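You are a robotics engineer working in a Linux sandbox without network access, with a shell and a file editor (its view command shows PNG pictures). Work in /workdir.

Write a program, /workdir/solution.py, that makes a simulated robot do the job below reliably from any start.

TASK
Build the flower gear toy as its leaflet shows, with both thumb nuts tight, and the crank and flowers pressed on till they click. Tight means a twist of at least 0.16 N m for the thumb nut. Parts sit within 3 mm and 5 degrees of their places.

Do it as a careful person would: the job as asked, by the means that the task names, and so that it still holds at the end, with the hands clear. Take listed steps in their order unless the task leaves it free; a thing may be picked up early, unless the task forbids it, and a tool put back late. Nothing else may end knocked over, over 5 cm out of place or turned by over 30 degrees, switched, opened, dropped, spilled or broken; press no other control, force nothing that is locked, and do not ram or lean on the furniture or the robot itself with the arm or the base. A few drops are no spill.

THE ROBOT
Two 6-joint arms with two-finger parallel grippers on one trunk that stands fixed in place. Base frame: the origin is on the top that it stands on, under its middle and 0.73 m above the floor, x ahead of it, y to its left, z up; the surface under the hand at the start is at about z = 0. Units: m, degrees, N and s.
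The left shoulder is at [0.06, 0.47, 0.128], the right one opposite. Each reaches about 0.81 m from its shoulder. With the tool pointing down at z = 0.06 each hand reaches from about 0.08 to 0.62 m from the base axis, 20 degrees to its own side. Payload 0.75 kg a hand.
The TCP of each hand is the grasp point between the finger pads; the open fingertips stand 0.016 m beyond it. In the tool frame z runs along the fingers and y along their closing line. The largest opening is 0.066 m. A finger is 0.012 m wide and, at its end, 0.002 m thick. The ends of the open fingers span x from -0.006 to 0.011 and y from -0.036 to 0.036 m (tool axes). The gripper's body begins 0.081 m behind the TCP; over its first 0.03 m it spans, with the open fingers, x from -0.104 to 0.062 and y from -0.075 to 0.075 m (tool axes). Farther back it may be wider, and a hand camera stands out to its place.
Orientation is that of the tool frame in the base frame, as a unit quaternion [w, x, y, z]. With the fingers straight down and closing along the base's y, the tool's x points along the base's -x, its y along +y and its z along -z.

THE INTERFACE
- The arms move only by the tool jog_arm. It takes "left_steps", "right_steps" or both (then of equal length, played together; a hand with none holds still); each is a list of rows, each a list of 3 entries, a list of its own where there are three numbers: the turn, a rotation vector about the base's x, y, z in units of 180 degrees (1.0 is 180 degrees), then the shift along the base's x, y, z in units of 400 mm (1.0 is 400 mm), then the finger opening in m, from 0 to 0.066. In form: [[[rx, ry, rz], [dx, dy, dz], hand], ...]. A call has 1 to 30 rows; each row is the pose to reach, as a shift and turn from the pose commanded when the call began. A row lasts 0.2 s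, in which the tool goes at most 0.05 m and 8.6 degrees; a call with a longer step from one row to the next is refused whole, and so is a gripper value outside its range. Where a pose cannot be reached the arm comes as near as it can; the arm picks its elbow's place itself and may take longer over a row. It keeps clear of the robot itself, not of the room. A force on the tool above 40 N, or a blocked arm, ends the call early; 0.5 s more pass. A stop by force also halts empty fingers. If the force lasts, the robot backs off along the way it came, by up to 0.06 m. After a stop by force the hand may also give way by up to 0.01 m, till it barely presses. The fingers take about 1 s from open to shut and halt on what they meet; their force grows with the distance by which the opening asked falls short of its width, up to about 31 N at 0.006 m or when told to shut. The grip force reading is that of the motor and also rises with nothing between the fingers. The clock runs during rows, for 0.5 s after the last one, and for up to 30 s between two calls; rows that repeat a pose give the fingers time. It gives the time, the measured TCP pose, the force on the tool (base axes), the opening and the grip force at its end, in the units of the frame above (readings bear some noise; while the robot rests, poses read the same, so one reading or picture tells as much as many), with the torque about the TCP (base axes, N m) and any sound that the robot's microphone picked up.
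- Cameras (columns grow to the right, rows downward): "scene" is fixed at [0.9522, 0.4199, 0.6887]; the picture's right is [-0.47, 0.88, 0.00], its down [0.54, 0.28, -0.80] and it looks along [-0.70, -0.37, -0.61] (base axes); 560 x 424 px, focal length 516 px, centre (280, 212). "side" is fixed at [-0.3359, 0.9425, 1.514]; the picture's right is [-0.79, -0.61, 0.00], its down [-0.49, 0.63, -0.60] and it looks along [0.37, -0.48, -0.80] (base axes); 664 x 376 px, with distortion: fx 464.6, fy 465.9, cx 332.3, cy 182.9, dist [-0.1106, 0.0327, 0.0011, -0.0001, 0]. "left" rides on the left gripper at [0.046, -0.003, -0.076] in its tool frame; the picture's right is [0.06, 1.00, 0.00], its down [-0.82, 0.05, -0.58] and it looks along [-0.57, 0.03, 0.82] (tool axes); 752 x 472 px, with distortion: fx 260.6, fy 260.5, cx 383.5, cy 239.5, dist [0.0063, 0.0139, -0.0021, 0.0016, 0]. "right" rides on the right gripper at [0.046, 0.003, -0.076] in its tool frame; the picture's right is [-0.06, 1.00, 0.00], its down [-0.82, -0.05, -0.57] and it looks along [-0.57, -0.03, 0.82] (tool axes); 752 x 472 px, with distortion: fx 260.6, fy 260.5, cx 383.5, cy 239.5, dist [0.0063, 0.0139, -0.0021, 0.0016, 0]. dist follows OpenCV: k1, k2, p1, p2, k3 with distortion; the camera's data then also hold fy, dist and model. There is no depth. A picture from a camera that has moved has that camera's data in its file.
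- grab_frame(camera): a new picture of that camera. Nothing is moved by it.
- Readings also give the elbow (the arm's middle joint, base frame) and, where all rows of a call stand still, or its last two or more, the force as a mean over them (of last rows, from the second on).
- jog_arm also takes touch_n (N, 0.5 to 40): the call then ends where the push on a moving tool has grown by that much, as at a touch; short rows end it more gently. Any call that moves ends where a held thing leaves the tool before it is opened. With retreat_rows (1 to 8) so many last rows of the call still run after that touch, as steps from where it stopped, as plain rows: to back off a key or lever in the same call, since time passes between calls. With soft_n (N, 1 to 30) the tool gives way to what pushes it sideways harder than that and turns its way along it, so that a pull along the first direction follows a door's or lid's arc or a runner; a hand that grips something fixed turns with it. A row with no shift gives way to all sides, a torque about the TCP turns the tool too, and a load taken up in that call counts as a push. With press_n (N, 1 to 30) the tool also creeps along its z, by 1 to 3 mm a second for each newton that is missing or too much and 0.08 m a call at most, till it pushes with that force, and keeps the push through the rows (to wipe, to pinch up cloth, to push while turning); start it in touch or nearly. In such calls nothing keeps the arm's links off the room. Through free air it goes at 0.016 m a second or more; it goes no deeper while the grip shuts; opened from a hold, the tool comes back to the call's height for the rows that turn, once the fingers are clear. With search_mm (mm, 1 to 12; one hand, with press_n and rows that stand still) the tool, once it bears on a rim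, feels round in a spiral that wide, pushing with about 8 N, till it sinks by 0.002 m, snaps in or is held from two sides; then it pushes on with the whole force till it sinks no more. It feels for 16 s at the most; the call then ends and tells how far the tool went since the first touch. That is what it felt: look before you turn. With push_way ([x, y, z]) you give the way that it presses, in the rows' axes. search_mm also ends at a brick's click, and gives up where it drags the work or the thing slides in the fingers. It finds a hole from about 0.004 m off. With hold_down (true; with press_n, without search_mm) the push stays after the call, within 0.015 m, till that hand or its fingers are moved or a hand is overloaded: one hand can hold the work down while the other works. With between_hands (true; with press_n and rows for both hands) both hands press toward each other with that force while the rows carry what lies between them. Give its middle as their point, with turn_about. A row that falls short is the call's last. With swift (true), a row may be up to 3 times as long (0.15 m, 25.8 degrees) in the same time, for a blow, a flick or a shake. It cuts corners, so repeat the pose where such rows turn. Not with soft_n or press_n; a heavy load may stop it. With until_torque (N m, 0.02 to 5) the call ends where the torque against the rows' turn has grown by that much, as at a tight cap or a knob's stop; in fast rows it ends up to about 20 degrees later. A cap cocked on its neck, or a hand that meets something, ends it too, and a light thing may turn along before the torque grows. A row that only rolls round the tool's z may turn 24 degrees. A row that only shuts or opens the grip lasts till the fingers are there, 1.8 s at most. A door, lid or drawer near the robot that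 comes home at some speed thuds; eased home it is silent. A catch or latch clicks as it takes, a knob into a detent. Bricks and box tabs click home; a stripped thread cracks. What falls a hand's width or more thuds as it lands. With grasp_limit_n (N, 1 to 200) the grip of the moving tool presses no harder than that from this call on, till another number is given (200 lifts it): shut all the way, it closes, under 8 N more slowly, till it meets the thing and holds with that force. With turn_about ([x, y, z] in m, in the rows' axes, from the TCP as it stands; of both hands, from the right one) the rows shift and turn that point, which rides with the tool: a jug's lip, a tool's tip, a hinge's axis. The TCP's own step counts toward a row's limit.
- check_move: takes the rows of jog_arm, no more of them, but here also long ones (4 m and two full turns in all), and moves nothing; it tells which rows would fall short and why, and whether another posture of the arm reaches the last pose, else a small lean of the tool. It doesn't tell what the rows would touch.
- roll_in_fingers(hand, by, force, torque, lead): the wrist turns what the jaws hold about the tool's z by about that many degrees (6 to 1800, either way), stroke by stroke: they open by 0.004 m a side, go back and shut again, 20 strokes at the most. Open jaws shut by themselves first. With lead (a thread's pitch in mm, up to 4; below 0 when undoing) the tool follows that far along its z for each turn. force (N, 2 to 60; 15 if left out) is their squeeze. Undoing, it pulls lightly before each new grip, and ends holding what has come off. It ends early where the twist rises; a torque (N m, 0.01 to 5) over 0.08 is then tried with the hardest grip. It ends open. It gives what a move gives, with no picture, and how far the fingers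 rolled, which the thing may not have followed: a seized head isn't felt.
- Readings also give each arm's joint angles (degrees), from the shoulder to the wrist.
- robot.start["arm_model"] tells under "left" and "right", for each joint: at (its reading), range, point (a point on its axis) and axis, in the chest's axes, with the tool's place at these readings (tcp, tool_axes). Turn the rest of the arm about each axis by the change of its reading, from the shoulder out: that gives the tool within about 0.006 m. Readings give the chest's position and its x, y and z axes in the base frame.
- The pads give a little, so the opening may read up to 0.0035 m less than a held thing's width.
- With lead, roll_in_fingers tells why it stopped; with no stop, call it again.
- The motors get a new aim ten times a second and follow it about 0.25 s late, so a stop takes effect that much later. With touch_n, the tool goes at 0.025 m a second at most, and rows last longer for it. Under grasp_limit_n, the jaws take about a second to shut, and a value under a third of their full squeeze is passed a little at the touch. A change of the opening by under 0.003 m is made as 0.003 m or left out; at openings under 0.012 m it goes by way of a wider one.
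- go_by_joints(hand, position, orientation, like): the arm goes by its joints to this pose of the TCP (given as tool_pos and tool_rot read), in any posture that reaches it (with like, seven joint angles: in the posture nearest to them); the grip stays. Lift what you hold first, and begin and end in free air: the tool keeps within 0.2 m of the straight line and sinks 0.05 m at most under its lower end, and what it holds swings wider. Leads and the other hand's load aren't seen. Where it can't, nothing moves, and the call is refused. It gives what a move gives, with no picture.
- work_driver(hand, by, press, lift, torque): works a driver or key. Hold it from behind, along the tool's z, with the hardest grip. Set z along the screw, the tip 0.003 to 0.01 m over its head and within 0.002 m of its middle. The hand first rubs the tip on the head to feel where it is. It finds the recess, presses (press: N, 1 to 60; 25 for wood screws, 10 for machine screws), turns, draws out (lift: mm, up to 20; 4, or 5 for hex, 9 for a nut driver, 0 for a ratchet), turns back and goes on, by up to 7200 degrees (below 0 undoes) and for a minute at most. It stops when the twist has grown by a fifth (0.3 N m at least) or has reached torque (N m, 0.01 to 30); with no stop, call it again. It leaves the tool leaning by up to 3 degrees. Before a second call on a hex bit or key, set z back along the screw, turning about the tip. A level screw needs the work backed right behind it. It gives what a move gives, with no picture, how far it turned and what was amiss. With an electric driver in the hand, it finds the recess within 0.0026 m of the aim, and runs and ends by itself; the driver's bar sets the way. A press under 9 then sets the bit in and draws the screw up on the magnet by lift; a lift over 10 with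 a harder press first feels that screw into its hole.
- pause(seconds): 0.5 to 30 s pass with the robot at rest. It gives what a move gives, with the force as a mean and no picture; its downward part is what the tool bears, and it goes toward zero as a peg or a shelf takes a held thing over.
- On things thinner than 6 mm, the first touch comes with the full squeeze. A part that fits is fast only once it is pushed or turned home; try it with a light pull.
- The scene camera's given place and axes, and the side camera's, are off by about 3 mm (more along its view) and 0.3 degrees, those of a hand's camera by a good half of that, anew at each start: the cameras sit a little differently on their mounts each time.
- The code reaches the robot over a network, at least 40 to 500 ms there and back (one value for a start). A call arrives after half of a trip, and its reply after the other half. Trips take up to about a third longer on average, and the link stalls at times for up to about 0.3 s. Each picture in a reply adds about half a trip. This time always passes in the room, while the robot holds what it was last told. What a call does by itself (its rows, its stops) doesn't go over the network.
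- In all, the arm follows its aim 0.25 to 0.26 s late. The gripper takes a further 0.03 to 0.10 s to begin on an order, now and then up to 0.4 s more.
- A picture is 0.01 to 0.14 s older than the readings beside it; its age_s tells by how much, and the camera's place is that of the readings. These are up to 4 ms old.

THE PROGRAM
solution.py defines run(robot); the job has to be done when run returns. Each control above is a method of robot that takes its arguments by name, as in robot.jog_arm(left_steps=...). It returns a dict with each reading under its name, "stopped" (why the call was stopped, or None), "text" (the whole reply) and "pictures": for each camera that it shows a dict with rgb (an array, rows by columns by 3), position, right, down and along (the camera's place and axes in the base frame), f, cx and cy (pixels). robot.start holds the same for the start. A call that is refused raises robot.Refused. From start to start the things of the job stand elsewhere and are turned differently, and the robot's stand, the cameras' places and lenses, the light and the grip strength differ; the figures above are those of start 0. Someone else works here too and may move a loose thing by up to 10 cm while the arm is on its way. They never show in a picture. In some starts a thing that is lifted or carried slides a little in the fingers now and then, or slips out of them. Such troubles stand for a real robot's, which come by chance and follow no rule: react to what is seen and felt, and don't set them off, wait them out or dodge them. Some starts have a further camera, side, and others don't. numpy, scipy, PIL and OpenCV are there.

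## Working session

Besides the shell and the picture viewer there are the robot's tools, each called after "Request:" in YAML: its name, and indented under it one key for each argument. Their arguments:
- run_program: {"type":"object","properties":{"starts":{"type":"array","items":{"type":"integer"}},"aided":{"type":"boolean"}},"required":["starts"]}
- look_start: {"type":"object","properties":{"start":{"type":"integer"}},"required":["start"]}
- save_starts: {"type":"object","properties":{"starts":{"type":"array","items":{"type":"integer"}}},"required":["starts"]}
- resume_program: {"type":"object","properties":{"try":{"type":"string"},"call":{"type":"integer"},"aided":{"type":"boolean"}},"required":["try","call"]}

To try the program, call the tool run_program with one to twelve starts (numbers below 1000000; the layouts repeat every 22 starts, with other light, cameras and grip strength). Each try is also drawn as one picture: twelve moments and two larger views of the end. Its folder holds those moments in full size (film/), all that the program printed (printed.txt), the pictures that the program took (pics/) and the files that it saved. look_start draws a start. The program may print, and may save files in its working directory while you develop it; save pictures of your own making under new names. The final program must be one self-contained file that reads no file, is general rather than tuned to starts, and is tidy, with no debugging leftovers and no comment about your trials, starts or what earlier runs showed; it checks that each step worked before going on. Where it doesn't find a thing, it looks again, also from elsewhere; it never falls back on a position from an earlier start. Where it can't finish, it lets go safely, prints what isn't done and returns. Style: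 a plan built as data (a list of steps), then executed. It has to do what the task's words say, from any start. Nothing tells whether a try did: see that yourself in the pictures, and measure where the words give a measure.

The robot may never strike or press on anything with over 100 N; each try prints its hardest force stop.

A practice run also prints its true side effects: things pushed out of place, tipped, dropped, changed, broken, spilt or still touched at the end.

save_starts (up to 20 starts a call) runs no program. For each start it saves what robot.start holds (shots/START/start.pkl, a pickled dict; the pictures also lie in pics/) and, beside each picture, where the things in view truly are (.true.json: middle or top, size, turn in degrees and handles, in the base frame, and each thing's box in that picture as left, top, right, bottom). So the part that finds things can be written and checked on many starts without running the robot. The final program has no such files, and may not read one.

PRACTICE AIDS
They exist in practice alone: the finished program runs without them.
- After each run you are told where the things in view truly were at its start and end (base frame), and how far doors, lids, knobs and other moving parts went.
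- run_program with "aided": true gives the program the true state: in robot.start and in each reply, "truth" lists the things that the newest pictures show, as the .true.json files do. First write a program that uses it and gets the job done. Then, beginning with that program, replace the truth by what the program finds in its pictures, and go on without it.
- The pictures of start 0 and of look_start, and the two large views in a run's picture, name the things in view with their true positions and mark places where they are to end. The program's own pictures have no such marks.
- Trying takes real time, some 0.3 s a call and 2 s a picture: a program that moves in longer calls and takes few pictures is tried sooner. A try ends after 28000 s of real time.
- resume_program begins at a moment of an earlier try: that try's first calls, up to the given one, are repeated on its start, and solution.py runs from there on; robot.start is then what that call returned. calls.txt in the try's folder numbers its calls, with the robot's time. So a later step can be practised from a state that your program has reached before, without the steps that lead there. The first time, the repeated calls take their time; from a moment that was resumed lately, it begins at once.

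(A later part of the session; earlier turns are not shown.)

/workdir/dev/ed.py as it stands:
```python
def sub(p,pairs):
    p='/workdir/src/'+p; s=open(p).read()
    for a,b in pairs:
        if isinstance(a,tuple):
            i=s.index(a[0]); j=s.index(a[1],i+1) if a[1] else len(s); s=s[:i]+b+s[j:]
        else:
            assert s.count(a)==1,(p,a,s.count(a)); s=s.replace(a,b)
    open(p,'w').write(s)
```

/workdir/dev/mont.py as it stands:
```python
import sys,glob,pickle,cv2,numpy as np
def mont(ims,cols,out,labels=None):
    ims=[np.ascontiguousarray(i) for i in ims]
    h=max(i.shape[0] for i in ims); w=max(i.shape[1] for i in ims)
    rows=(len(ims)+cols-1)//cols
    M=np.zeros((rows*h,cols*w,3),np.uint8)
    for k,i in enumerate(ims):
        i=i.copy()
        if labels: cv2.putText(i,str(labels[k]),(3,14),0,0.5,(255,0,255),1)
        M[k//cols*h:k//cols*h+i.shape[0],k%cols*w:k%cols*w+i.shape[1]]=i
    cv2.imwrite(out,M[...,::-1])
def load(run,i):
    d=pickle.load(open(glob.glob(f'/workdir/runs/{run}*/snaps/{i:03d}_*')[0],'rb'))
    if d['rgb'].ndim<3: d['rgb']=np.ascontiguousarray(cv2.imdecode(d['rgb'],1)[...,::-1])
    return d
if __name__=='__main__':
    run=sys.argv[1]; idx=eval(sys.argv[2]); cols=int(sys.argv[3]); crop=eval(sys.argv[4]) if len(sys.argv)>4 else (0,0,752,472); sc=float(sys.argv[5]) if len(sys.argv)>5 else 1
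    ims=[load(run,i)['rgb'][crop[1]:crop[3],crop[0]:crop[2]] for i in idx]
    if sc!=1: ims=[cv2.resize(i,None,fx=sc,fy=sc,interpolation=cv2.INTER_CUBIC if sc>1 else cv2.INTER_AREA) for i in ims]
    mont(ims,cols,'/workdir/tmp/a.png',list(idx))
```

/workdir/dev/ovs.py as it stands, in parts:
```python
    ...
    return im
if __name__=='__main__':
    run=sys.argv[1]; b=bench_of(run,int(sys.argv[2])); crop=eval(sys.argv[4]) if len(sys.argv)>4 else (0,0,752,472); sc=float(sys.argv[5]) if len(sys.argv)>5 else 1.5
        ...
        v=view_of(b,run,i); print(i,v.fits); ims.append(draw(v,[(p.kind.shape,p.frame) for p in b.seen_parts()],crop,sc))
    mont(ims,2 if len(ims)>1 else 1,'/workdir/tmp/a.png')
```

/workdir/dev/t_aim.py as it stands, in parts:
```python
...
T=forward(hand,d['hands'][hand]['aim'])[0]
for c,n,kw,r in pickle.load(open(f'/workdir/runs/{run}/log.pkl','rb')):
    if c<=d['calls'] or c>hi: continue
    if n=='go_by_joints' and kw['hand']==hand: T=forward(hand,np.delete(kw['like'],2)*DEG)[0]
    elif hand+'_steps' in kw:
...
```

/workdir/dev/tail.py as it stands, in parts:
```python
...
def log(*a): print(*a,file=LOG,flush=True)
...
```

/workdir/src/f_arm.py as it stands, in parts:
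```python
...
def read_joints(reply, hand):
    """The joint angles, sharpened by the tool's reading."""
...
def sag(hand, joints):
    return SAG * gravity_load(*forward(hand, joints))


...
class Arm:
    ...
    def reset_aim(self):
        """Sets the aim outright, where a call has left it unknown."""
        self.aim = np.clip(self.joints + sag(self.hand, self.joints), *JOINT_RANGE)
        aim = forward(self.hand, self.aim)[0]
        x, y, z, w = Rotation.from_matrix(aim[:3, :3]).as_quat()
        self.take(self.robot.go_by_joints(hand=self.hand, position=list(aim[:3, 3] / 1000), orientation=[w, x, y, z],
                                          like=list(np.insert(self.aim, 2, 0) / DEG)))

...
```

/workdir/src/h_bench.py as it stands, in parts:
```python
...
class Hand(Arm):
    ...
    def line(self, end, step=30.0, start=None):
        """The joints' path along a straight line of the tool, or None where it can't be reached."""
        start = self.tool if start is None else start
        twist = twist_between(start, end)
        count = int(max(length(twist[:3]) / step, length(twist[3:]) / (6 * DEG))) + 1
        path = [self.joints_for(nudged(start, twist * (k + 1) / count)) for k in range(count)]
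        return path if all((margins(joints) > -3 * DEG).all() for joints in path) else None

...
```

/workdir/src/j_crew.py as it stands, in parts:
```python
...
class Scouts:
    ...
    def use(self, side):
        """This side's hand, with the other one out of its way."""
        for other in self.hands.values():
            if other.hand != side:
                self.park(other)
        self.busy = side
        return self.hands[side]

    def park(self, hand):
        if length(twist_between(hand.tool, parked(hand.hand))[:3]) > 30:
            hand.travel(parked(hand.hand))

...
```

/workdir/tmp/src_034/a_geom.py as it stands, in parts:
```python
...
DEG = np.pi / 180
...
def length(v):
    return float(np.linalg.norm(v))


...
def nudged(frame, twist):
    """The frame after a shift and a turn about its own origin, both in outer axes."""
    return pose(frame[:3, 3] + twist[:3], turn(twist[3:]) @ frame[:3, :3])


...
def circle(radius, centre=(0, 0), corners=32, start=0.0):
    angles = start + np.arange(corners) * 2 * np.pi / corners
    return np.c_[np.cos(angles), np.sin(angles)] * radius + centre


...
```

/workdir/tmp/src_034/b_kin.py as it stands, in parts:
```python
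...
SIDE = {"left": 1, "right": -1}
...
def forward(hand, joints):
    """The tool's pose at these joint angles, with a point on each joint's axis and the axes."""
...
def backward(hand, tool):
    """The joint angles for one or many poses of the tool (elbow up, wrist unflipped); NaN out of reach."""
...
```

```bash
cd /workdir/dev && cat > t_res.py <<'E'
from ovs import *
import matplotlib; matplotlib.use('Agg'); import matplotlib.pyplot as plt
def series(run,hand):
    d=pickle.load(open(f'/workdir/runs/{run}/state01.pkl','rb')); T=forward(hand,d['hands'][hand]['aim'])[0]; out=[]; lastq=None
    for c,n,kw,r in pickle.load(open(f'/workdir/runs/{run}/log.pkl','rb')):
        if c<=d['calls']: continue
        q=read_joints(r,hand)
        if n=='go_by_joints' and kw['hand']==hand: T=forward(hand,np.delete(kw['like'],2)*DEG)[0]
        elif hand+'_steps' in kw:
            rows=kw[hand+'_steps']; A=[backward(hand,nudged(T,np.r_[np.array(w[1])*400,np.array(w[0])*np.pi])) for w in rows]
            row=rows[-1]; T=nudged(T,np.r_[np.array(row[1])*400,np.array(row[0])*np.pi])
            if len(rows)>=4 and rows[-1]==rows[-2] and r[hand+'_force'][2]<6:
                way=A[-1]-A[max(-len(A),-5)]
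                tool,pts,lines=forward(hand,q); reach=length((pts[4]-pts[0])[:2])
                out.append(np.r_[c,q/DEG,(A[-1]-q-sag(hand,q))/DEG,way/DEG,reach])
    return np.array(out)
if __name__=='__main__':
    runs=sys.argv[2:]; j=int(sys.argv[1]); fig,ax=plt.subplots(2,len(runs),figsize=(3*len(runs),6),sharey=True)
    for k,run in enumerate(runs):
        for h,hand in enumerate(SIDE):
            S=series(run,hand); a=ax[h,k]
            if len(S): 
                a.scatter(S[:,1+j],S[:,7+j],c=np.where(S[:,13+j]>0.2,'r',np.where(S[:,13+j]<-0.2,'b','g')),s=6)
            a.set_title(run+hand); a.grid(); a.set_ylim(-1.5,1.5)
    plt.tight_layout(); plt.savefig('/workdir/tmp/a.png',dpi=70)
E
python3 t_res.py 0 036_start62 036_start59 036_start61 036_start63 036_start92 036_start60 034_start64
```

```text
Traceback (most recent call last):
  File "/workdir/dev/t_res.py", line 2, in <module>
    import matplotlib; matplotlib.use('Agg'); import matplotlib.pyplot as plt
    ^^^^^^^^^^^^^^^^^
ModuleNotFoundError: No module named 'matplotlib'
```

View /workdir/tmp/a.png

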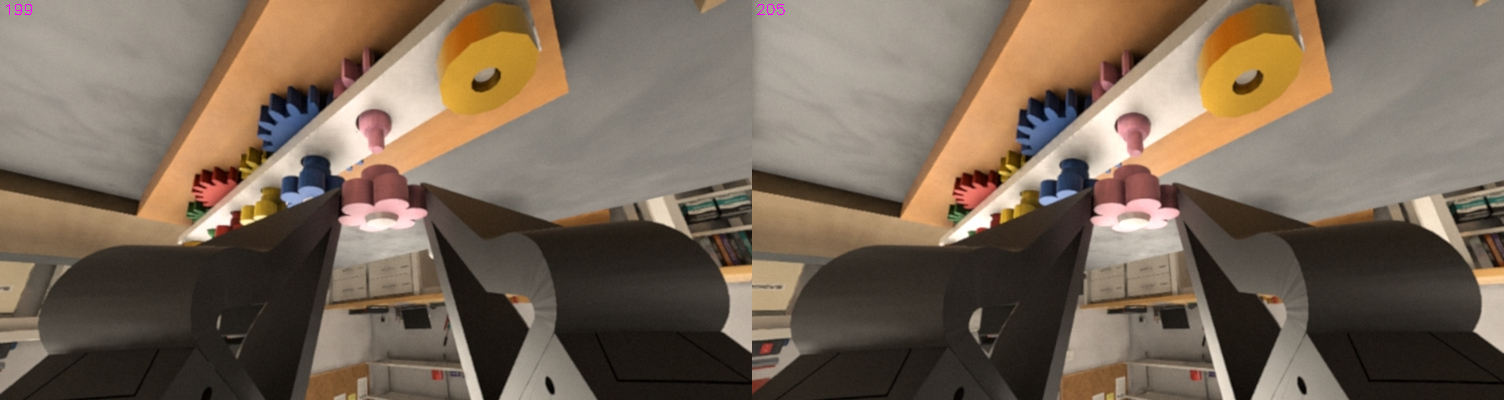

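```bash
cd /workdir/dev && python3 - <<'E'
s=open('t_res.py').read()
s=s.replace("import matplotlib; matplotlib.use('Agg'); import matplotlib.pyplot as plt\n","")
s=s[:s.index("if __name__")]+'''if __name__=='__main__':
    runs=sys.argv[2:]; j=int(sys.argv[1]); W,H=200,240; im=np.full((2*H,W*len(runs),3),255,np.uint8)
    for k,run in enumerate(runs):
        for h,hand in enumerate(SIDE):
            S=series(run,hand); x0,y0=k*W,h*H+H//2
            for v in(-1,-.5,0,.5,1): cv2.line(im,(x0+4,int(y0-v*100)),(x0+W-4,int(y0-v*100)),(0,0,0) if v==0 else (210,210,210))
            cv2.putText(im,run[4:]+' '+hand,(x0+4,h*H+12),0,0.4,(0,0,0))
            lo,hi=[(-10,90),(-30,50),(60,150),(-40,40),(14,121),(-168,168)][j]
            for r in S: cv2.circle(im,(int(x0+np.clip((r[1+j]-lo)/(hi-lo),0,1)*W),int(y0-100*np.clip(r[7+j],-1.15,1.15))),2,(0,0,255) if r[13+j]>.2 else (255,0,0) if r[13+j]<-.2 else (0,160,0),-1)
    cv2.imwrite('/workdir/tmp/a.png',im)
'''
open('t_res.py','w').write(s)
E
python3 t_res.py 0 036_start62 036_start59 036_start61 036_start63 036_start92 036_start60 034_start64
```

```text
(no output)
```

View /workdir/tmp/a.png

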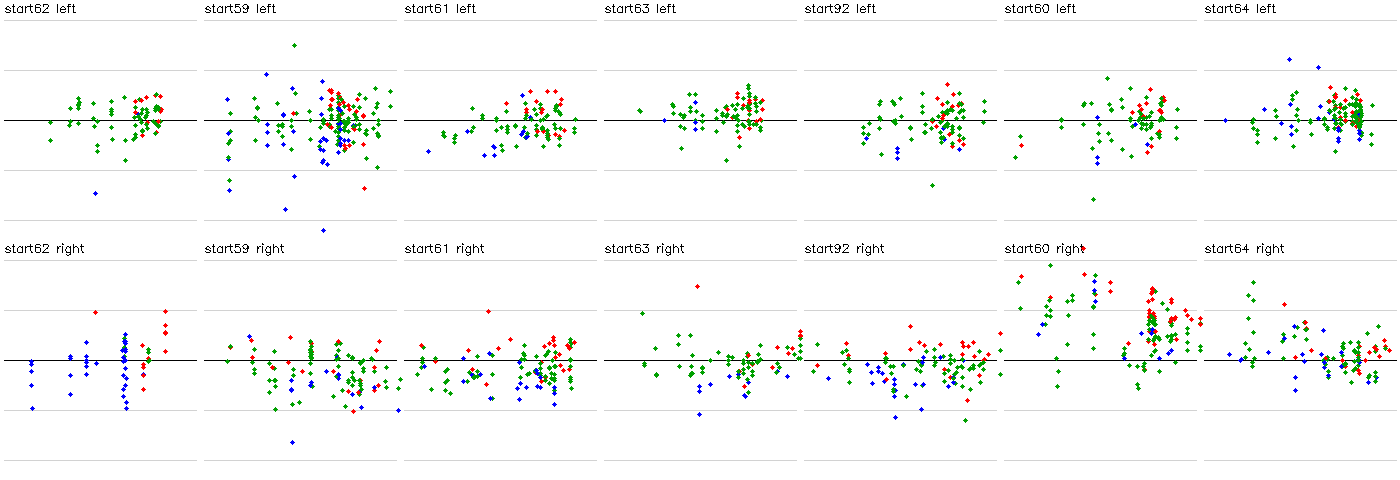

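```bash
cd /workdir/dev && cat > t_res2.py <<'E'
from t_res import *
runs=sys.argv[2:]; j=int(sys.argv[1]); W,H=350,200; im=np.full((2*H*((len(runs)+3)//4),W*4,3),255,np.uint8)
for k,run in enumerate(runs):
    L=pickle.load(open(f'/workdir/runs/{run}/log.pkl','rb'))
    for h,hand in enumerate(SIDE):
        S=series(run,hand); x0,y0=k%4*W,(h+k//4*2)*H+H//2
        for v in(-.5,0,.5): cv2.line(im,(x0+4,int(y0-v*90)),(x0+W-4,int(y0-v*90)),(0,0,0) if v==0 else (210,210,210))
        cv2.putText(im,run+' '+hand,(x0+4,y0-H//2+12),0,0.4,(0,0,0)); n=L[-1][0]
        for r in S: cv2.circle(im,(int(x0+r[0]/n*(W-10)),int(y0-90*np.clip(r[7+j],-1.05,1.05))),2,(0,0,255) if r[13+j]>.2 else (255,0,0) if r[13+j]<-.2 else (0,160,0),-1)
        for c,nm,kw,r in L:
            if (nm=='go_by_joints' and kw['hand']==hand) or (hand+'_steps' in kw and r['stopped']): cv2.line(im,(int(x0+c/n*(W-10)),y0-80),(int(x0+c/n*(W-10)),y0+80),(255,0,255) if nm[0]=='g' else (0,200,255))
cv2.imwrite('/workdir/tmp/a.png',im)
E
python3 t_res2.py 0 036_start60 036_start59 036_start61 034_start64 034_start60 036_start92 034_start57 034_start58
```

```text
(no output)
```

View /workdir/tmp/a.png

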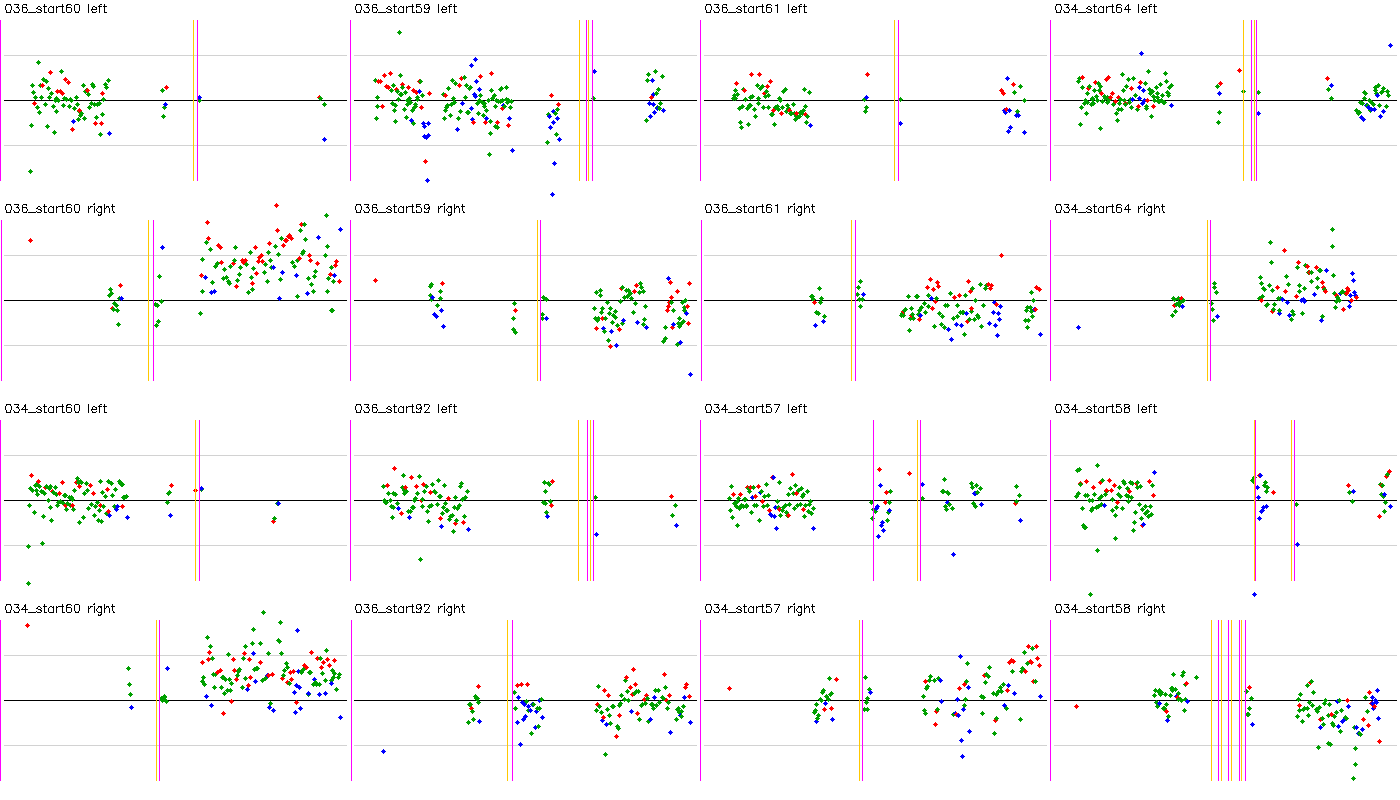

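```bash
cd /workdir/dev && python3 - <<'E'
from ed import sub
sub('j_crew.py',[('''        """This side's hand, with the other one out of its way."""
        for other in self.hands.values():
            if other.hand != side:
                self.park(other)
        self.busy = side
''','''        """This side's hand, with the other one out of its way. A stop of one hand shifts the idle one's aim, too."""
        for other in self.hands.values():
            if other.hand != side:
                self.park(other)
        if side != self.busy:
            self.hands[side].reset_aim()
        self.busy = side
''')])
E
cd ..; python3 dev/build.py
```

```text
2229 lines
```

Request:
run_program:
  starts: [84,88,70,99,104,108,64,58]
  aided: true

```text
start 84: the program ran to its end; ended at 1255 s after 734 calls; force stops 0; side effects: none; picture: runs/039_start84/film.png
truly, at the start (base frame, m): gear toy base middle [0.275, -0.012, 0.027], turned -92.0 degrees; green hub gear middle [0.288, 0.223, 0.034], turned 176.0 degrees; steel axle middle [0.225, 0.33, 0.022], turned -90.0 degrees; red hub gear middle [0.418, 0.364, 0.034], turned 86.0 degrees; steel axle middle [0.225, 0.29, 0.022], turned -90.0 degrees; yellow hub gear middle [0.281, 0.335, 0.034], turned 7.0 degrees; steel axle middle [0.225, 0.25, 0.022], turned -90.0 degrees; blue hub gear middle [0.38, 0.215, 0.034], turned -39.0 degrees; steel axle middle [0.225, 0.21, 0.022], turned -90.0 degrees; pink hub gear middle [0.385, 0.29, 0.034], turned -22.0 degrees; bridge strip middle [0.401, -0.042, 0.018], turned -84.0 degrees; gift sign middle [0.23, -0.417, 0.026], turned -90.0 degrees; green crank middle [0.408, -0.293, 0.025], turned -22.0 degrees; red flower middle [0.18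, -0.392, 0.016], turned -93.0 degrees; yellow flower middle [0.323, -0.273, 0.028], turned 93.0 degrees; blue flower middle [0.274, -0.373, 0.028], turned 30.0 degrees
truly, at the end (base frame, m): gear toy base middle [0.268, -0.011, 0.027], turned -92.0 degrees; green hub gear middle [0.282, 0.083, 0.041], turned -156.0 degrees; steel axle middle [0.281, 0.032, 0.027], turned -58.0 degrees; red hub gear middle [0.28, 0.032, 0.041], turned 70.0 degrees; steel axle middle [0.279, -0.017, 0.027], turned -59.0 degrees; yellow hub gear middle [0.279, -0.018, 0.041], turned 12.0 degrees; steel axle middle [0.278, -0.063, 0.027], turned -79.0 degrees; blue hub gear middle [0.278, -0.063, 0.041], turned -32.0 degrees; steel axle middle [0.277, -0.105, 0.027], turned -87.0 degrees; pink hub gear middle [0.277, -0.106, 0.041], turned -36.0 degrees; bridge strip middle [0.279, -0.012, 0.041], turned -91.0 degrees; gift sign middle [0.224, -0.009, 0.031], turned -92.0 degrees; green crank middle [0.28, 0.089, 0.068], turned 102.0 degrees; red flower middle [0.28, 0.032, 0.06], turned -137.0 degrees; yellow flower middle [0.279, -0.018, 0.06], turned 74.0 degrees; blue flower middle [0.278, -0.063, 0.06], turned 14.0 degrees
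fit gear red: the red gear is not where it was
fit cap red flower: the red flower does not go into its place

start 88: the program ran to its end; ended at 1185 s after 569 calls; force stops 0; side effects: none; picture: runs/039_start88/film.png
truly, at the start (base frame, m): gear toy base middle [0.283, -0.021, 0.027], turned -92.0 degrees; steel axle middle [0.225, 0.37, 0.022], turned -90.0 degrees; green hub gear middle [0.282, 0.22, 0.034], turned 115.0 degrees; steel axle middle [0.225, 0.33, 0.022], turned -90.0 degrees; red hub gear middle [0.41, 0.419, 0.031], turned -84.0 degrees; steel axle middle [0.225, 0.29, 0.022], turned -90.0 degrees; yellow hub gear middle [0.32, 0.391, 0.034], turned -133.0 degrees; steel axle middle [0.225, 0.25, 0.022], turned -90.0 degrees; blue hub gear middle [0.38, 0.215, 0.034], turned -39.0 degrees; steel axle middle [0.225, 0.21, 0.022], turned -90.0 degrees; pink hub gear middle [0.376, 0.305, 0.034], turned -134.0 degrees; bridge strip middle [0.403, -0.043, 0.018], turned -89.0 degrees; gift sign middle [0.235, -0.4, 0.026], turned -90.0 degrees; green crank middle [0.282, -0.345, 0.025], turned -24.0 degrees; red flower middle [0.328, -0.25, 0.028], turned -172.0 degrees; yellow flower middle [0.412, -0.294, 0.028], turned -161.0 degrees
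truly, at the end (base frame, m): gear toy base middle [0.276, -0.022, 0.027], turned -93.0 degrees; green hub gear middle [0.291, 0.071, 0.041], turned 151.0 degrees; red hub gear middle [0.289, 0.019, 0.041], turned 178.0 degrees; yellow hub gear middle [0.287, -0.029, 0.041], turned -138.0 degrees; blue hub gear middle [0.285, -0.075, 0.041], turned -53.0 degrees; pink hub gear middle [0.283, -0.117, 0.041], turned -147.0 degrees; bridge strip middle [0.287, -0.023, 0.041], turned -93.0 degrees; gift sign middle [0.231, -0.021, 0.031], turned -93.0 degrees; green crank middle [0.29, 0.077, 0.068], turned 102.0 degrees; red flower middle [0.289, 0.019, 0.06], turned -167.0 degrees; yellow flower middle [0.287, -0.029, 0.06], turned -168.0 degrees; blue flower middle [0.285, -0.075, 0.06], turned 73.0 degrees; pink flower middle [0.283, -0.117, 0.06], turned -77.0 degrees; thumb nut middle [0.294, 0.117, 0.051], turned -62.0 degrees; thumb nut middle [0.281, -0.163, 0.051], turned -48.0 degrees; flower board middle [0.307, -0.341, 0.012], turned -91.0 degrees

start 70: the program ran to its end; ended at 1170 s after 662 calls; force stops 0; side effects: none; picture: runs/039_start70/film.png
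truly, at the start (base frame, m): gear toy base middle [0.28, -0.025, 0.027], turned -90.0 degrees; green hub gear middle [0.284, 0.193, 0.034], turned -45.0 degrees; red hub gear middle [0.379, 0.354, 0.034], turned -70.0 degrees; yellow hub gear middle [0.277, 0.353, 0.034], turned -143.0 degrees; blue hub gear middle [0.403, 0.179, 0.034], turned 98.0 degrees; pink hub gear middle [0.387, 0.279, 0.034], turned -19.0 degrees; bridge strip middle [0.403, -0.043, 0.018], turned -90.0 degrees; gift sign middle [0.235, -0.4, 0.026], turned -90.0 degrees; green crank middle [0.289, -0.449, 0.025], turned -10.0 degrees; red flower middle [0.368, -0.238, 0.028], turned 2.0 degrees; yellow flower middle [0.373, -0.515, 0.011], turned -119.0 degrees; blue flower middle [0.187, -0.42, 0.015], turned -67.0 degrees; pink flower middle [0.433, -0.292, 0.015], turned 21.0 degrees; thumb nut middle [0.247, -0.199, 0.014], turned -163.0 degrees; thumb nut middle [0.274, -0.326, 0.024], turned -65.0 degrees; bridge rest middle [0.403, -0.043, 0.007], turned -90.0 degrees
truly, at the end (base frame, m): gear toy base middle [0.266, -0.022, 0.027], turned -88.0 degrees; green hub gear middle [0.273, 0.073, 0.041], turned -22.0 degrees; red hub gear middle [0.276, 0.021, 0.041], turned -70.0 degrees; yellow hub gear middle [0.277, -0.027, 0.041], turned -133.0 degrees; blue hub gear middle [0.28, -0.073, 0.041], turned 112.0 degrees; pink hub gear middle [0.281, -0.116, 0.041], turned -35.0 degrees; bridge strip middle [0.277, -0.021, 0.041], turned -88.0 degrees; gift sign middle [0.222, -0.023, 0.031], turned -88.0 degrees; green crank middle [0.272, 0.079, 0.068], turned 104.0 degrees; red flower middle [0.276, 0.021, 0.06], turned -42.0 degrees; yellow flower middle [0.277, -0.027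, 0.06], turned 107.0 degrees; blue flower middle [0.28, -0.073, 0.06], turned -179.0 degrees; pink flower middle [0.281, -0.116, 0.06], turned -13.0 degrees; thumb nut middle [0.272, 0.119, 0.051], turned -31.0 degrees; thumb nut middle [0.283, -0.161, 0.051], turned 43.0 degrees; flower board middle [0.308, -0.34, 0.012], turned -90.0 degrees
fit nut left: the left nut is not where it was

start 99: the program ran to its end; ended at 1049 s after 586 calls; force stops 0; side effects: none; picture: runs/039_start99/film.png
truly, at the start (base frame, m): gear toy base middle [0.281, -0.026, 0.027], turned -87.0 degrees; green hub gear middle [0.298, 0.191, 0.034], turned 177.0 degrees; red hub gear middle [0.392, 0.354, 0.034], turned -77.0 degrees; yellow hub gear middle [0.286, 0.362, 0.034], turned -102.0 degrees; blue hub gear middle [0.382, 0.204, 0.034], turned -43.0 degrees; pink hub gear middle [0.392, 0.279, 0.034], turned -26.0 degrees; bridge strip middle [0.401, -0.044, 0.018], turned -94.0 degrees; gift sign middle [0.223, -0.405, 0.026], turned -87.0 degrees; green crank middle [0.325, -0.363, 0.025], turned -60.0 degrees; red flower middle [0.275, -0.355, 0.028], turned -84.0 degrees; yellow flower middle [0.406, -0.438, 0.028], turned -22.0 degrees; blue flower middle [0.283, -0.429, 0.028], turned -115.0 degrees; pink flower middle [0.378, -0.316, 0.028], turned -69.0 degrees; thumb nut middle [0.173, 0.006, 0.007], turned -100.0 degrees; thumb nut middle [0.204, -0.345, 0.024], turned 4.0 degrees; flower board middle [0.295, -0.341, 0.012], turned -87.0 degrees
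truly, at the end (base frame, m): gear toy base middle [0.272, -0.02, 0.027], turned -86.0 degrees; green hub gear middle [0.277, 0.075, 0.041], turned -152.0 degrees; red hub gear middle [0.281, 0.022, 0.041], turned -67.0 degrees; yellow hub gear middle [0.284, -0.025, 0.041], turned -70.0 degrees; blue hub gear middle [0.287, -0.072, 0.041], turned -46.0 degrees; pink hub gear middle [0.291, -0.114, 0.041], turned -68.0 degrees; bridge strip middle [0.284, -0.02, 0.041], turned -86.0 degrees; gift sign middle [0.228, -0.023, 0.031], turned -86.0 degrees; green crank middle [0.275, 0.081, 0.068], turned 107.0 degrees; red flower middle [0.281, 0.022, 0.06], turned -100.0 degrees; yellow flower middle [0.284, -0.025, 0.06], turned 19.0 degrees; blue flower middle [0.287, -0.072, 0.06], turned -101.0 degrees; pink flower middle [0.291, -0.114, 0.06], turned -70.0 degrees; thumb nut middle [0.273, 0.12, 0.051], turned 23.0 degrees; thumb nut middle [0.295, -0.159, 0.051], turned 77.0 degrees; flower board middle [0.294, -0.341, 0.012], turned -87.0 degrees
fit gear pink: the pink gear is not where it was

start 104: the program ran to its end; ended at 1266 s after 653 calls; force stops 0; side effects: none; picture: runs/039_start104/film.png
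truly, at the start (base frame, m): gear toy base middle [0.276, -0.011, 0.027], turned -87.0 degrees; green hub gear middle [0.286, 0.25, 0.034], turned -86.0 degrees; red hub gear middle [0.374, 0.36, 0.034], turned 179.0 degrees; yellow hub gear middle [0.279, 0.34, 0.034], turned -52.0 degrees; blue hub gear middle [0.373, 0.227, 0.034], turned -35.0 degrees; pink hub gear middle [0.244, 0.408, 0.034], turned -4.0 degrees; bridge strip middle [0.396, -0.006, 0.018], turned -89.0 degrees; gift sign middle [0.235, -0.4, 0.026], turned -90.0 degrees; green crank middle [0.267, -0.431, 0.025], turned -102.0 degrees; red flower middle [0.378, -0.33, 0.028], turned -96.0 degrees; yellow flower middle [0.366, -0.243, 0.028], turned -81.0 degrees; blue flower middle [0.326, -0.511, 0.011], turned 107.0 degrees; pink flower middle [0.455, -0.243, 0.011], turned -26.0 degrees; thumb nut middle [0.18, -0.276, 0.007], turned -62.0 degrees; thumb nut middle [0.317, -0.384, 0.024], turned -77.0 degrees; bridge rest middle [0.396, -0.006, 0.007], turned -89.0 degrees
truly, at the end (base frame, m): gear toy base middle [0.265, -0.007, 0.027], turned -86.0 degrees; green hub gear middle [0.271, 0.088, 0.041], turned -49.0 degrees; red hub gear middle [0.274, 0.036, 0.041], turned -176.0 degrees; yellow hub gear middle [0.277, -0.012, 0.041], turned -12.0 degrees; blue hub gear middle [0.28, -0.058, 0.041], turned -25.0 degrees; pink hub gear middle [0.283, -0.1, 0.041], turned -109.0 degrees; bridge strip middle [0.278, -0.006, 0.041], turned -86.0 degrees; gift sign middle [0.221, -0.009, 0.031], turned -86.0 degrees; green crank middle [0.269, 0.094, 0.068], turned 105.0 degrees; red flower middle [0.274, 0.036, 0.06], turned -102.0 degrees; yellow flower middle [0.277, -0.012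, 0.06], turned -86.0 degrees; blue flower middle [0.28, -0.058, 0.06], turned 33.0 degrees; pink flower middle [0.283, -0.1, 0.06], turned 125.0 degrees; thumb nut middle [0.268, 0.134, 0.051], turned 118.0 degrees; thumb nut middle [0.286, -0.146, 0.051], turned 51.0 degrees; flower board middle [0.31, -0.34, 0.012], turned -90.0 degrees

start 108: the program ran to its end; ended at 291 s after 173 calls; force stops 0; side effects: none; picture: runs/039_start108/film.png
truly, at the start (base frame, m): gear toy base middle [0.284, -0.02, 0.027], turned -87.0 degrees; green hub gear middle [0.244, 0.406, 0.034], turned 177.0 degrees; red hub gear middle [0.345, 0.365, 0.034], turned -72.0 degrees; yellow hub gear middle [0.242, 0.314, 0.034], turned -31.0 degrees; blue hub gear middle [0.349, 0.215, 0.034], turned -38.0 degrees; pink hub gear middle [0.352, 0.29, 0.034], turned -21.0 degrees; bridge strip middle [0.394, -0.019, 0.018], turned -91.0 degrees; gift sign middle [0.235, -0.4, 0.026], turned -90.0 degrees; green crank middle [0.321, -0.496, 0.008], turned -92.0 degrees; red flower middle [0.268, -0.408, 0.028], turned 87.0 degrees; yellow flower middle [0.455, -0.179, 0.011], turned -129.0 degrees; blue flower middle [0.281, -0.335, 0.028], turned -18.0 degrees; pink flower middle [0.492, -0.453, 0.011], turned 116.0 degrees; thumb nut middle [0.178, -0.211, 0.007], turned 108.0 degrees; thumb nut middle [0.366, -0.378, 0.024], turned 46.0 degrees; flower board middle [0.31, -0.34, 0.012], turned -90.0 degrees
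truly, at the end (base frame, m): gear toy base middle [0.284, -0.02, 0.027], turned -87.0 degrees; steel axle middle [0.292, 0.075, 0.027], turned -57.0 degrees; green hub gear middle [0.244, 0.408, 0.034], turned 177.0 degrees; red hub gear middle [0.304, 0.021, 0.056], turned -82.0 degrees; steel axle middle [0.296, -0.025, 0.027], turned -41.0 degrees; yellow hub gear middle [0.241, 0.315, 0.034], turned -31.0 degrees; steel axle middle [0.299, -0.071, 0.027], turned -72.0 degrees; blue hub gear middle [0.348, 0.216, 0.034], turned -38.0 degrees; steel axle middle [0.301, -0.114, 0.027], turned -57.0 degrees; pink hub gear middle [0.351, 0.291, 0.034], turned -21.0 degrees; bridge strip middle [0.394, -0.019, 0.018], turned -91.0 degrees; gift sign middle [0.235, -0.4, 0.026], turned -90.0 degrees; green crank middle [0.321, -0.496, 0.008], turned -92.0 degrees; red flower middle [0.268, -0.408, 0.028], turned 87.0 degrees; yellow flower middle [0.455, -0.179, 0.011], turned -129.0 degrees; blue flower middle [0.281, -0.335, 0.028], turned -18.0 degrees
fit gear red: a place is out of reach
fit gear red: a place is out of reach
fit gear red: a place is out of reach
fit gear red: a place is out of reach
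fit gear red: a place is out of reach
fit gear red: a place is out of reach
fit gear red: a place is out of reach
GAVE UP at 6 fit_gear ['red']
withdraw: a place is out of reach
withdraw: a place is out of reach
withdraw: a place is out of reach

start 64: the program ran to its end; ended at 1103 s after 602 calls; force stops 0; side effects: none; picture: runs/039_start64/film.png
truly, at the start (base frame, m): gear toy base middle [0.284, -0.02, 0.027], turned -87.0 degrees; steel axle middle [0.19, 0.366, 0.022], turned -89.0 degrees; green hub gear middle [0.244, 0.406, 0.034], turned 177.0 degrees; steel axle middle [0.191, 0.326, 0.022], turned -89.0 degrees; red hub gear middle [0.345, 0.365, 0.034], turned -72.0 degrees; steel axle middle [0.192, 0.286, 0.022], turned -89.0 degrees; yellow hub gear middle [0.242, 0.314, 0.034], turned -31.0 degrees; steel axle middle [0.193, 0.246, 0.022], turned -89.0 degrees; blue hub gear middle [0.349, 0.215, 0.034], turned -38.0 degrees; pink hub gear middle [0.352, 0.29, 0.034], turned -21.0 degrees; bridge strip middle [0.394, -0.019, 0.018], turned -91.0 degrees; gift sign middle [0.235, -0.4, 0.026], turned -90.0 degrees; green crank middle [0.321, -0.496, 0.008], turned -92.0 degrees; red flower middle [0.268, -0.408, 0.028], turned 87.0 degrees; yellow flower middle [0.455, -0.179, 0.011], turned -129.0 degrees; blue flower middle [0.281, -0.335, 0.028], turned -18.0 degrees
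truly, at the end (base frame, m): gear toy base middle [0.278, -0.01, 0.027], turned -85.0 degrees; steel axle middle [0.282, 0.085, 0.027], turned -50.0 degrees; green hub gear middle [0.282, 0.085, 0.041], turned -174.0 degrees; steel axle middle [0.287, 0.033, 0.027], turned -52.0 degrees; red hub gear middle [0.287, 0.033, 0.041], turned -67.0 degrees; steel axle middle [0.291, -0.015, 0.027], turned -42.0 degrees; yellow hub gear middle [0.291, -0.016, 0.041], turned -13.0 degrees; steel axle middle [0.295, -0.061, 0.027], turned -73.0 degrees; blue hub gear middle [0.294, -0.061, 0.041], turned -24.0 degrees; pink hub gear middle [0.298, -0.103, 0.041], turned -30.0 degrees; bridge strip middle [0.29, -0.009, 0.041], turned -85.0 degrees; gift sign middle [0.235, -0.014, 0.031], turned -85.0 degrees; green crank middle [0.28, 0.091, 0.068], turned 106.0 degrees; red flower middle [0.287, 0.033, 0.06], turned 81.0 degrees; yellow flower middle [0.291, -0.016, 0.06], turned 124.0 degrees; blue flower middle [0.294, -0.061, 0.06], turned -40.0 degrees

start 58: the program ran to its end; ended at 1328 s after 634 calls; force stops 0; side effects: none; picture: runs/039_start58/film.png
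truly, at the start (base frame, m): gear toy base middle [0.275, -0.022, 0.027], turned -89.0 degrees; steel axle middle [0.225, 0.37, 0.022], turned -90.0 degrees; green hub gear middle [0.287, 0.193, 0.034], turned -138.0 degrees; steel axle middle [0.225, 0.33, 0.022], turned -90.0 degrees; red hub gear middle [0.416, 0.378, 0.034], turned -39.0 degrees; yellow hub gear middle [0.314, 0.327, 0.034], turned -84.0 degrees; blue hub gear middle [0.411, 0.185, 0.034], turned 178.0 degrees; pink hub gear middle [0.309, 0.454, 0.011], turned -30.0 degrees; bridge strip middle [0.398, -0.027, 0.018], turned -93.0 degrees; gift sign middle [0.238, -0.408, 0.026], turned -89.0 degrees; green crank middle [0.387, -0.46, 0.025], turned 111.0 degrees; red flower middle [0.317, -0.401, 0.028], turned -129.0 degrees; yellow flower middle [0.387, -0.335, 0.028], turned 64.0 degrees; blue flower middle [0.331, -0.319, 0.028], turned -172.0 degrees; pink flower middle [0.242, -0.344, 0.028], turned 173.0 degrees; thumb nut middle [0.173, -0.108, 0.007], turned -78.0 degrees
truly, at the end (base frame, m): gear toy base middle [0.264, -0.022, 0.027], turned -89.0 degrees; green hub gear middle [0.273, 0.072, 0.041], turned -101.0 degrees; red hub gear middle [0.274, 0.021, 0.041], turned -52.0 degrees; yellow hub gear middle [0.275, -0.028, 0.041], turned -73.0 degrees; blue hub gear middle [0.277, -0.073, 0.041], turned 172.0 degrees; pink hub gear middle [0.277, -0.116, 0.041], turned -179.0 degrees; bridge strip middle [0.275, -0.021, 0.041], turned -89.0 degrees; gift sign middle [0.22, -0.023, 0.031], turned -89.0 degrees; green crank middle [0.271, 0.079, 0.068], turned 105.0 degrees; red flower middle [0.274, 0.021, 0.06], turned -103.0 degrees; yellow flower middle [0.275,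 -0.028, 0.06], turned 77.0 degrees; blue flower middle [0.277, -0.073, 0.06], turned -163.0 degrees; pink flower middle [0.277, -0.116, 0.06], turned 167.0 degrees; thumb nut middle [0.272, 0.119, 0.051], turned 61.0 degrees; thumb nut middle [0.279, -0.162, 0.051], turned -13.0 degrees; flower board middle [0.311, -0.348, 0.012], turned -90.0 degrees
fit cap pink flower: the pink flower is not where it was
```

```bash
cd /workdir; awk '/STEP 6 /,0' runs/039_start108/log.txt | cut -c1-220 | head -50; python3 - <<'E'
import pickle
L=pickle.load(open('/workdir/runs/039_start108/log.pkl','rb'))
for c,n,kw,r in L[-24:]:
    print(c,n,len(kw.get('left_steps',[])),r['left_tool_pos'],r['left_force'],r['left_width'],r['left_joint angles'],r['stopped'])
E
```

```text
STEP 6 fit_gear ['red'] call 147 t 246.5 real 290 cpu 23
  plan 4.1 1 legs, checks 2
 leg left hold 14.0 from [348.81 364.65  17.54] tilt0 yaw-17 to [295.58  22.6   24.  ] tilt0 yaw-15 (27.0, 22.0)
  look 51 {'gear b': True} 2.9
  before 0.71 [ 0.28 -0.07  0.15 -0.37 -0.19 -0.13]
  grasp [0.28 0.26 0.41 0.05 0.23 0.27] width 12.9 14.0
  look 52 {'base': True, 'gear b': True, 'strip': True} 3.4
  slid? 0.19
  held 0.27 [ -6.15   0.19   2.16  -0.26 -17.05  -1.56]
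  look 53 {'base': True, 'gear b': True, 'strip': True} 4.1
  slid? 0.27
  held 0.27 [-0.07  0.06  0.35  0.02  0.23  0.01]
  peck [-0. -0.] [ 0.58  0.01 19.19 -0.23  0.1  -0.13] [-5.5, 9.4, 9.4]
  look 54 {'base': True, 'gear b': True, 'strip': True} 5.9
  slid? 0.27
  held 0.27 [  2.93  -0.31   3.35   0.32 -11.69   0.38]
  peck [-0.3 -0. ] [-0.5   1.84 13.62  0.71  0.45 -0.06] [-11.3, 15.5, -2.0]
  down [ 2.1   0.65 11.18 -1.24 -0.42  0.03] [9.0, -11.1, 17.6]
  down [ 2.53 -0.13 11.33 -0.59 -0.3   0.11] [-7.0, 11.5, 13.7]
TROUBLE fit_gear ('red',) call 162 a place is out of reach 
TROUBLE fit_gear ('red',) call 163 a place is out of reach 
TROUBLE fit_gear ('red',) call 164 a place is out of reach 
TROUBLE fit_gear ('red',) call 165 a place is out of reach 
TROUBLE fit_gear ('red',) call 166 a place is out of reach 
TROUBLE fit_gear ('red',) call 167 a place is out of reach 
TROUBLE fit_gear ('red',) call 168 a place is out of reach 
GAVE UP
TROUBLE withdraw a place is out of reach Traceback (most recent call last):
  File "solution.py", line 2147, in withdraw
    self.come_clear(keep=False)
    ~~~~~~~~~~~~~~~^^^^^^^^^^^^
  File "solution.py", line 1928, in come_clear
    hand.slide(shifted(hand.tool, 30 * Z) if hand.held else backed(hand.tool), step=6.0)
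    ~~~~~~~~~~^^^^^^^^^^^^^^^^^^^^^^^^^^^^^^^^^^^^^^^^^^^^^^^^^^^^^^^^^^^^^^^^^^^^^^^^^^
  File "solution.py", line 1270, in slide
    raise Trouble("a place is out of reach")
<run_path>.Trouble: a place is out of reach

TROUBLE withdraw a place is out of reach Traceback (most recent call last):
  File "solution.py", line 2147, in withdraw
    self.come_clear(keep=False)
    ~~~~~~~~~~~~~~~^^^^^^^^^^^^
  File "solution.py", line 1928, in come_clear
    hand.slide(shifted(hand.tool, 30 * Z) if hand.held else backed(hand.tool), step=6.0)
    ~~~~~~~~~~^^^^^^^^^^^^^^^^^^^^^^^^^^^^^^^^^^^^^^^^^^^^^^^^^^^^^^^^^^^^^^^^^^^^^^^^^^
  File "solution.py", line 1270, in slide
    raise Trouble("a place is out of reach")
<run_path>.Trouble: a place is out of reach

TROUBLE withdraw a place is out of reach Traceback (most recent call last):
145 jog_arm 1 [0.3043, -0.1054, 0.0418] [2.4, -6.0, -0.7] 0.0138 [69.1, 50.6, 0.0, 47.1, -7.1, 65.5, 28.8] None
146 jog_arm 6 [0.297, -0.0996, 0.0711] [7.1, -18.6, -2.0] 0.0138 [69.5, 47.0, 0.0, 48.5, -7.1, 67.8, 29.0] None
148 jog_arm 22 [0.344, 0.365, 0.0749] [0.6, -0.7, 4.1] 0.0267 [18.7, -2.0, 0.0, 123.2, 2.8, 59.7, 0.7] None
150 jog_arm 8 [0.3457, 0.3656, 0.046] [0.6, -0.6, 4.0] 0.0267 [18.2, 1.5, 0.0, 125.6, 3.5, 53.7, -0.4] None
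151 jog_arm 1 [0.3456, 0.3657, 0.0457] [1.4, -1.0, 6.0] 0.0129 [18.2, 1.5, 0.0, 125.7, 3.5, 53.6, -0.4] None
152 jog_arm 7 [0.3447, 0.3652, 0.0673] [0.6, -0.3, -6.8] 0.0129 [18.2, -1.0, 0.0, 123.8, 3.5, 58.2, -0.1] None
153 jog_arm 16 [0.2949, 0.028, 0.0938] [1.4, -1.6, 4.0] 0.0128 [60.6, 32.1, 0.0, 68.9, 3.7, 80.2, 44.1] None
155 jog_arm 5 [0.3, 0.0268, 0.0886] [-8.7, 13.0, -1.8] 0.0128 [55.8, 43.5, 0.0, 51.9, 14.7, 98.4, 38.4] None
157 jog_arm 12 [0.301, 0.0253, 0.0761] [-5.5, 9.4, 9.4] 0.0128 [55.8, 44.3, 0.0, 52.9, 14.8, 96.5, 37.9] None
158 jog_arm 6 [0.3, 0.0266, 0.0851] [5.1, -7.5, -2.5] 0.0128 [55.9, 44.3, 0.0, 51.3, 14.6, 98.8, 38.6] None
160 jog_arm 12 [0.3115, 0.0241, 0.0717] [-11.3, 15.5, -2.0] 0.0128 [53.0, 60.4, 0.0, 26.5, 22.3, 117.2, 40.8] None
161 jog_arm 12 [0.3133, 0.0237, 0.0696] [9.0, -11.1, 17.6] 0.0128 [52.7, 57.2, 0.0, 32.7, 21.9, 112.5, 38.8] None
162 jog_arm 11 [0.314, 0.0227, 0.0697] [-7.0, 11.5, 13.7] 0.0128 [52.8, 58.9, 0.0, 29.5, 22.0, 114.4, 39.7] None
163 jog_arm 1 [0.314, 0.0227, 0.0699] [9.4, -12.4, 1.3] 0.0128 [52.8, 59.1, 0.0, 29.0, 22.0, 114.7, 39.7] None
164 jog_arm 1 [0.3141, 0.0228, 0.0699] [10.8, -13.2, 1.8] 0.0128 [52.8, 59.1, 0.0, 29.1, 22.0, 114.7, 39.7] None
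165 jog_arm 1 [0.3141, 0.0229, 0.07] [11.5, -15.2, 1.2] 0.0128 [52.8, 59.1, 0.0, 29.1, 22.0, 114.7, 39.7] None
166 jog_arm 1 [0.3142, 0.0229, 0.07] [11.6, -13.8, 0.2] 0.0128 [52.8, 59.1, 0.0, 29.1, 21.9, 114.7, 39.7] None
167 jog_arm 1 [0.3142, 0.023, 0.07] [9.8, -13.5, 1.8] 0.0128 [52.8, 59.0, 0.0, 29.1, 21.9, 114.7, 39.7] None
168 jog_arm 1 [0.3142, 0.023, 0.07] [9.1, -12.0, 1.1] 0.0128 [52.8, 59.0, 0.0, 29.2, 21.9, 114.7, 39.7] None
169 jog_arm 1 [0.3142, 0.0231, 0.0701] [9.5, -11.8, -0.1] 0.0128 [52.8, 59.0, 0.0, 29.2, 21.9, 114.7, 39.7] None
170 jog_arm 1 [0.3142, 0.0231, 0.0701] [9.0, -10.7, 0.4] 0.0128 [52.8, 59.0, 0.0, 29.2, 21.9, 114.7, 39.7] None
171 jog_arm 1 [0.3142, 0.0231, 0.0701] [8.1, -10.9, 1.1] 0.0128 [52.8, 59.0, 0.0, 29.2, 21.9, 114.7, 39.7] None
172 jog_arm 1 [0.3142, 0.0232, 0.0702] [5.6, -7.2, -0.9] 0.0228 [52.8, 59.0, 0.0, 29.2, 21.9, 114.7, 39.7] None
173 jog_arm 0 [0.3144, 0.0232, 0.0704] [5.4, -6.9, -0.4] 0.0228 [52.8, 59.0, 0.0, 29.2, 21.9, 114.7, 39.7] None
```

```bash
cd /workdir/dev; python3 - <<'E'
import pickle,glob
for i in [51,52,53,54]:
    d=pickle.load(open(glob.glob(f'/workdir/runs/039_start108/snaps/{i:03d}_*')[0],'rb'))
    print(i,d['cam'],d['read'][d['cam']+'_tool_pos'],[(t['name'][-8:],t['centre'],t['yaw'],t['tilt']) for t in d['truth'] if 'red hub' in t['name'] or 'base' in t['name']])
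E
python3 mont.py 039_start108 "[52,53,54]" 3 "(176,30,576,330)" 1.2
```

```text
51 left [0.344, 0.365, 0.0749] [('toy base', [0.284, -0.02, 0.027], -87.0, 0), ('hub gear', [0.345, 0.366, 0.034], -72.0, 0)]
52 left [0.2949, 0.028, 0.0938] [('toy base', [0.284, -0.02, 0.027], -87.0, 0), ('hub gear', [0.293, 0.023, 0.081], -77.0, 0)]
53 left [0.3, 0.0268, 0.0886] [('toy base', [0.284, -0.02, 0.027], -87.0, 0), ('hub gear', [0.293, 0.024, 0.075], -79.0, 17)]
54 left [0.3, 0.0266, 0.0851] [('toy base', [0.284, -0.02, 0.027], -87.0, 0), ('hub gear', [0.293, 0.024, 0.071], -79.0, 17)]
```

View /workdir/tmp/a.png

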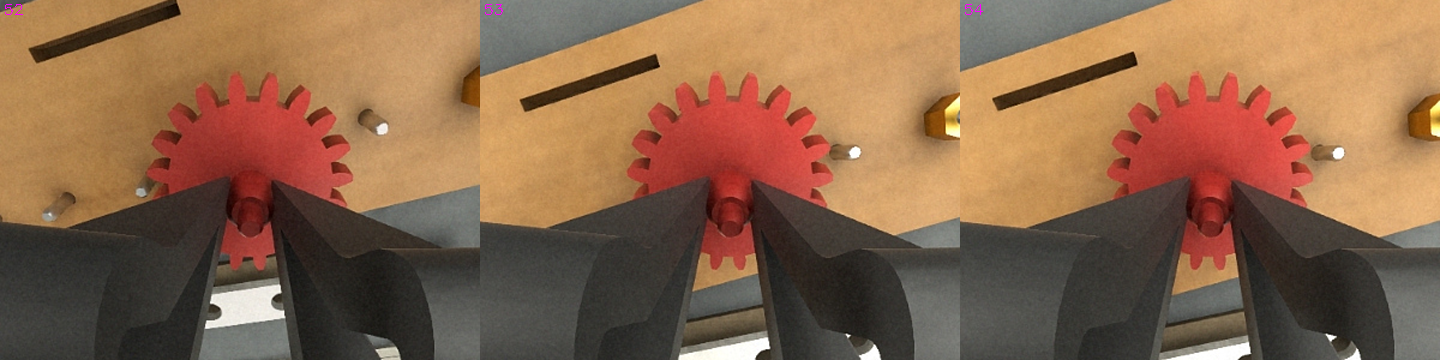

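```bash
cd /workdir; for f in runs/03[6-9]*/log.txt; do awk -v f=$f '/^STEP/{s=$3" "$4} /^  look/{l=$2} /slid\?/{a=$2; getline; print substr(f,6,12),s,l,a,$0}' $f; done | sed 's/  */ /g' | cut -c1-140; grep -h "^  held" runs/03[6-9]*/log.txt | wc -l; grep -h "^  before" runs/03[6-9]*/log.txt | awk '{print $2}' | sort -n | awk '{a[NR]=$1} END{for(i=1;i<=NR;i+=int(NR/20)) printf a[i]" "}'
```

```text
036_start59/ fit_cap ['pink 194 0.39 held 0.40 [-3.85 0.17 -0.67 0.43 9.9 -2.17]
036_start59/ fit_cap ['crank', 233 0.38 held 0.69 [-1.28 -0.61 -5.5 0.01 0.14 -1.9 ]
036_start63/ fit_nut ['left'] 95 0.38 held 0.50 [-2.39 -0.15 1.73 1.03 10.28 -4.14]
036_start92/ fit_nut ['left'] 106 0.47 held 0.47 [-2.92 -0.16 0.63 0.51 6.67 0.37]
038_start62/ fit_cap ['pink 62 0.38 held 0.38 [ 2.19 -1.13 9.38 -1.71 13.15 8.17]
039_start104 fit_cap ['pink 145 0.44 held 0.48 [ 0.23 -0.33 1.03 2.45 -1.49 6.95]
039_start104 fit_cap ['pink 149 0.48 held 0.63 [ 0.01 -0. 0.03 -3.06 0.03 -2.7 ]
039_start108 fit_gear ['red'] 52 0.19 held 0.27 [ -6.15 0.19 2.16 -0.26 -17.05 -1.56]
039_start108 fit_gear ['red'] 53 0.27 held 0.27 [-0.07 0.06 0.35 0.02 0.23 0.01]
039_start108 fit_gear ['red'] 54 0.27 held 0.27 [ 2.93 -0.31 3.35 0.32 -11.69 0.38]
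039_start64/ fit_cap ['blue 105 0.25 held 0.27 [-4.16 0.31 1.15 -0.71 -8.69 -2.89]
039_start64/ fit_cap ['blue 106 0.27 held 0.77 [ 3.88 -0.21 -1.04 1.62 8.98 -15.09]
039_start70/ fit_nut ['left'] 104 0.42 held 0.46 [-3.06 -0.17 1.51 0.87 10.68 -2.8 ]
039_start84/ fit_nut ['right'] 92 0.47 held 0.57 [-0.13 -0.43 3.88 0.2 11.91 1.77]
039_start84/ fit_nut ['left'] 108 0.47 held 0.50 [ 1.17 0.03 -2.71 0.25 -0.07 -0.29]
039_start84/ fit_cap ['pink 173 0.45 held 0.51 [ 0.92 -0.75 1.76 -4.15 1.36 7.28]
039_start88/ fit_gear ['red'] 50 0.19 held 0.71 [-3.11 0.2 -0.11 -1.34 -2.61 -5.21]
039_start99/ fit_cap ['crank', 123 0.47 held 0.54 [ 1.23 0.29 2.55 -0.07 11.18 -0.31]
617
0.00 0.39 0.46 0.53 0.56 0.60 0.62 0.64 0.66 0.68 0.69 0.70 0.71 0.72 0.73 0.75 0.78 0.80 0.82 0.84 
```

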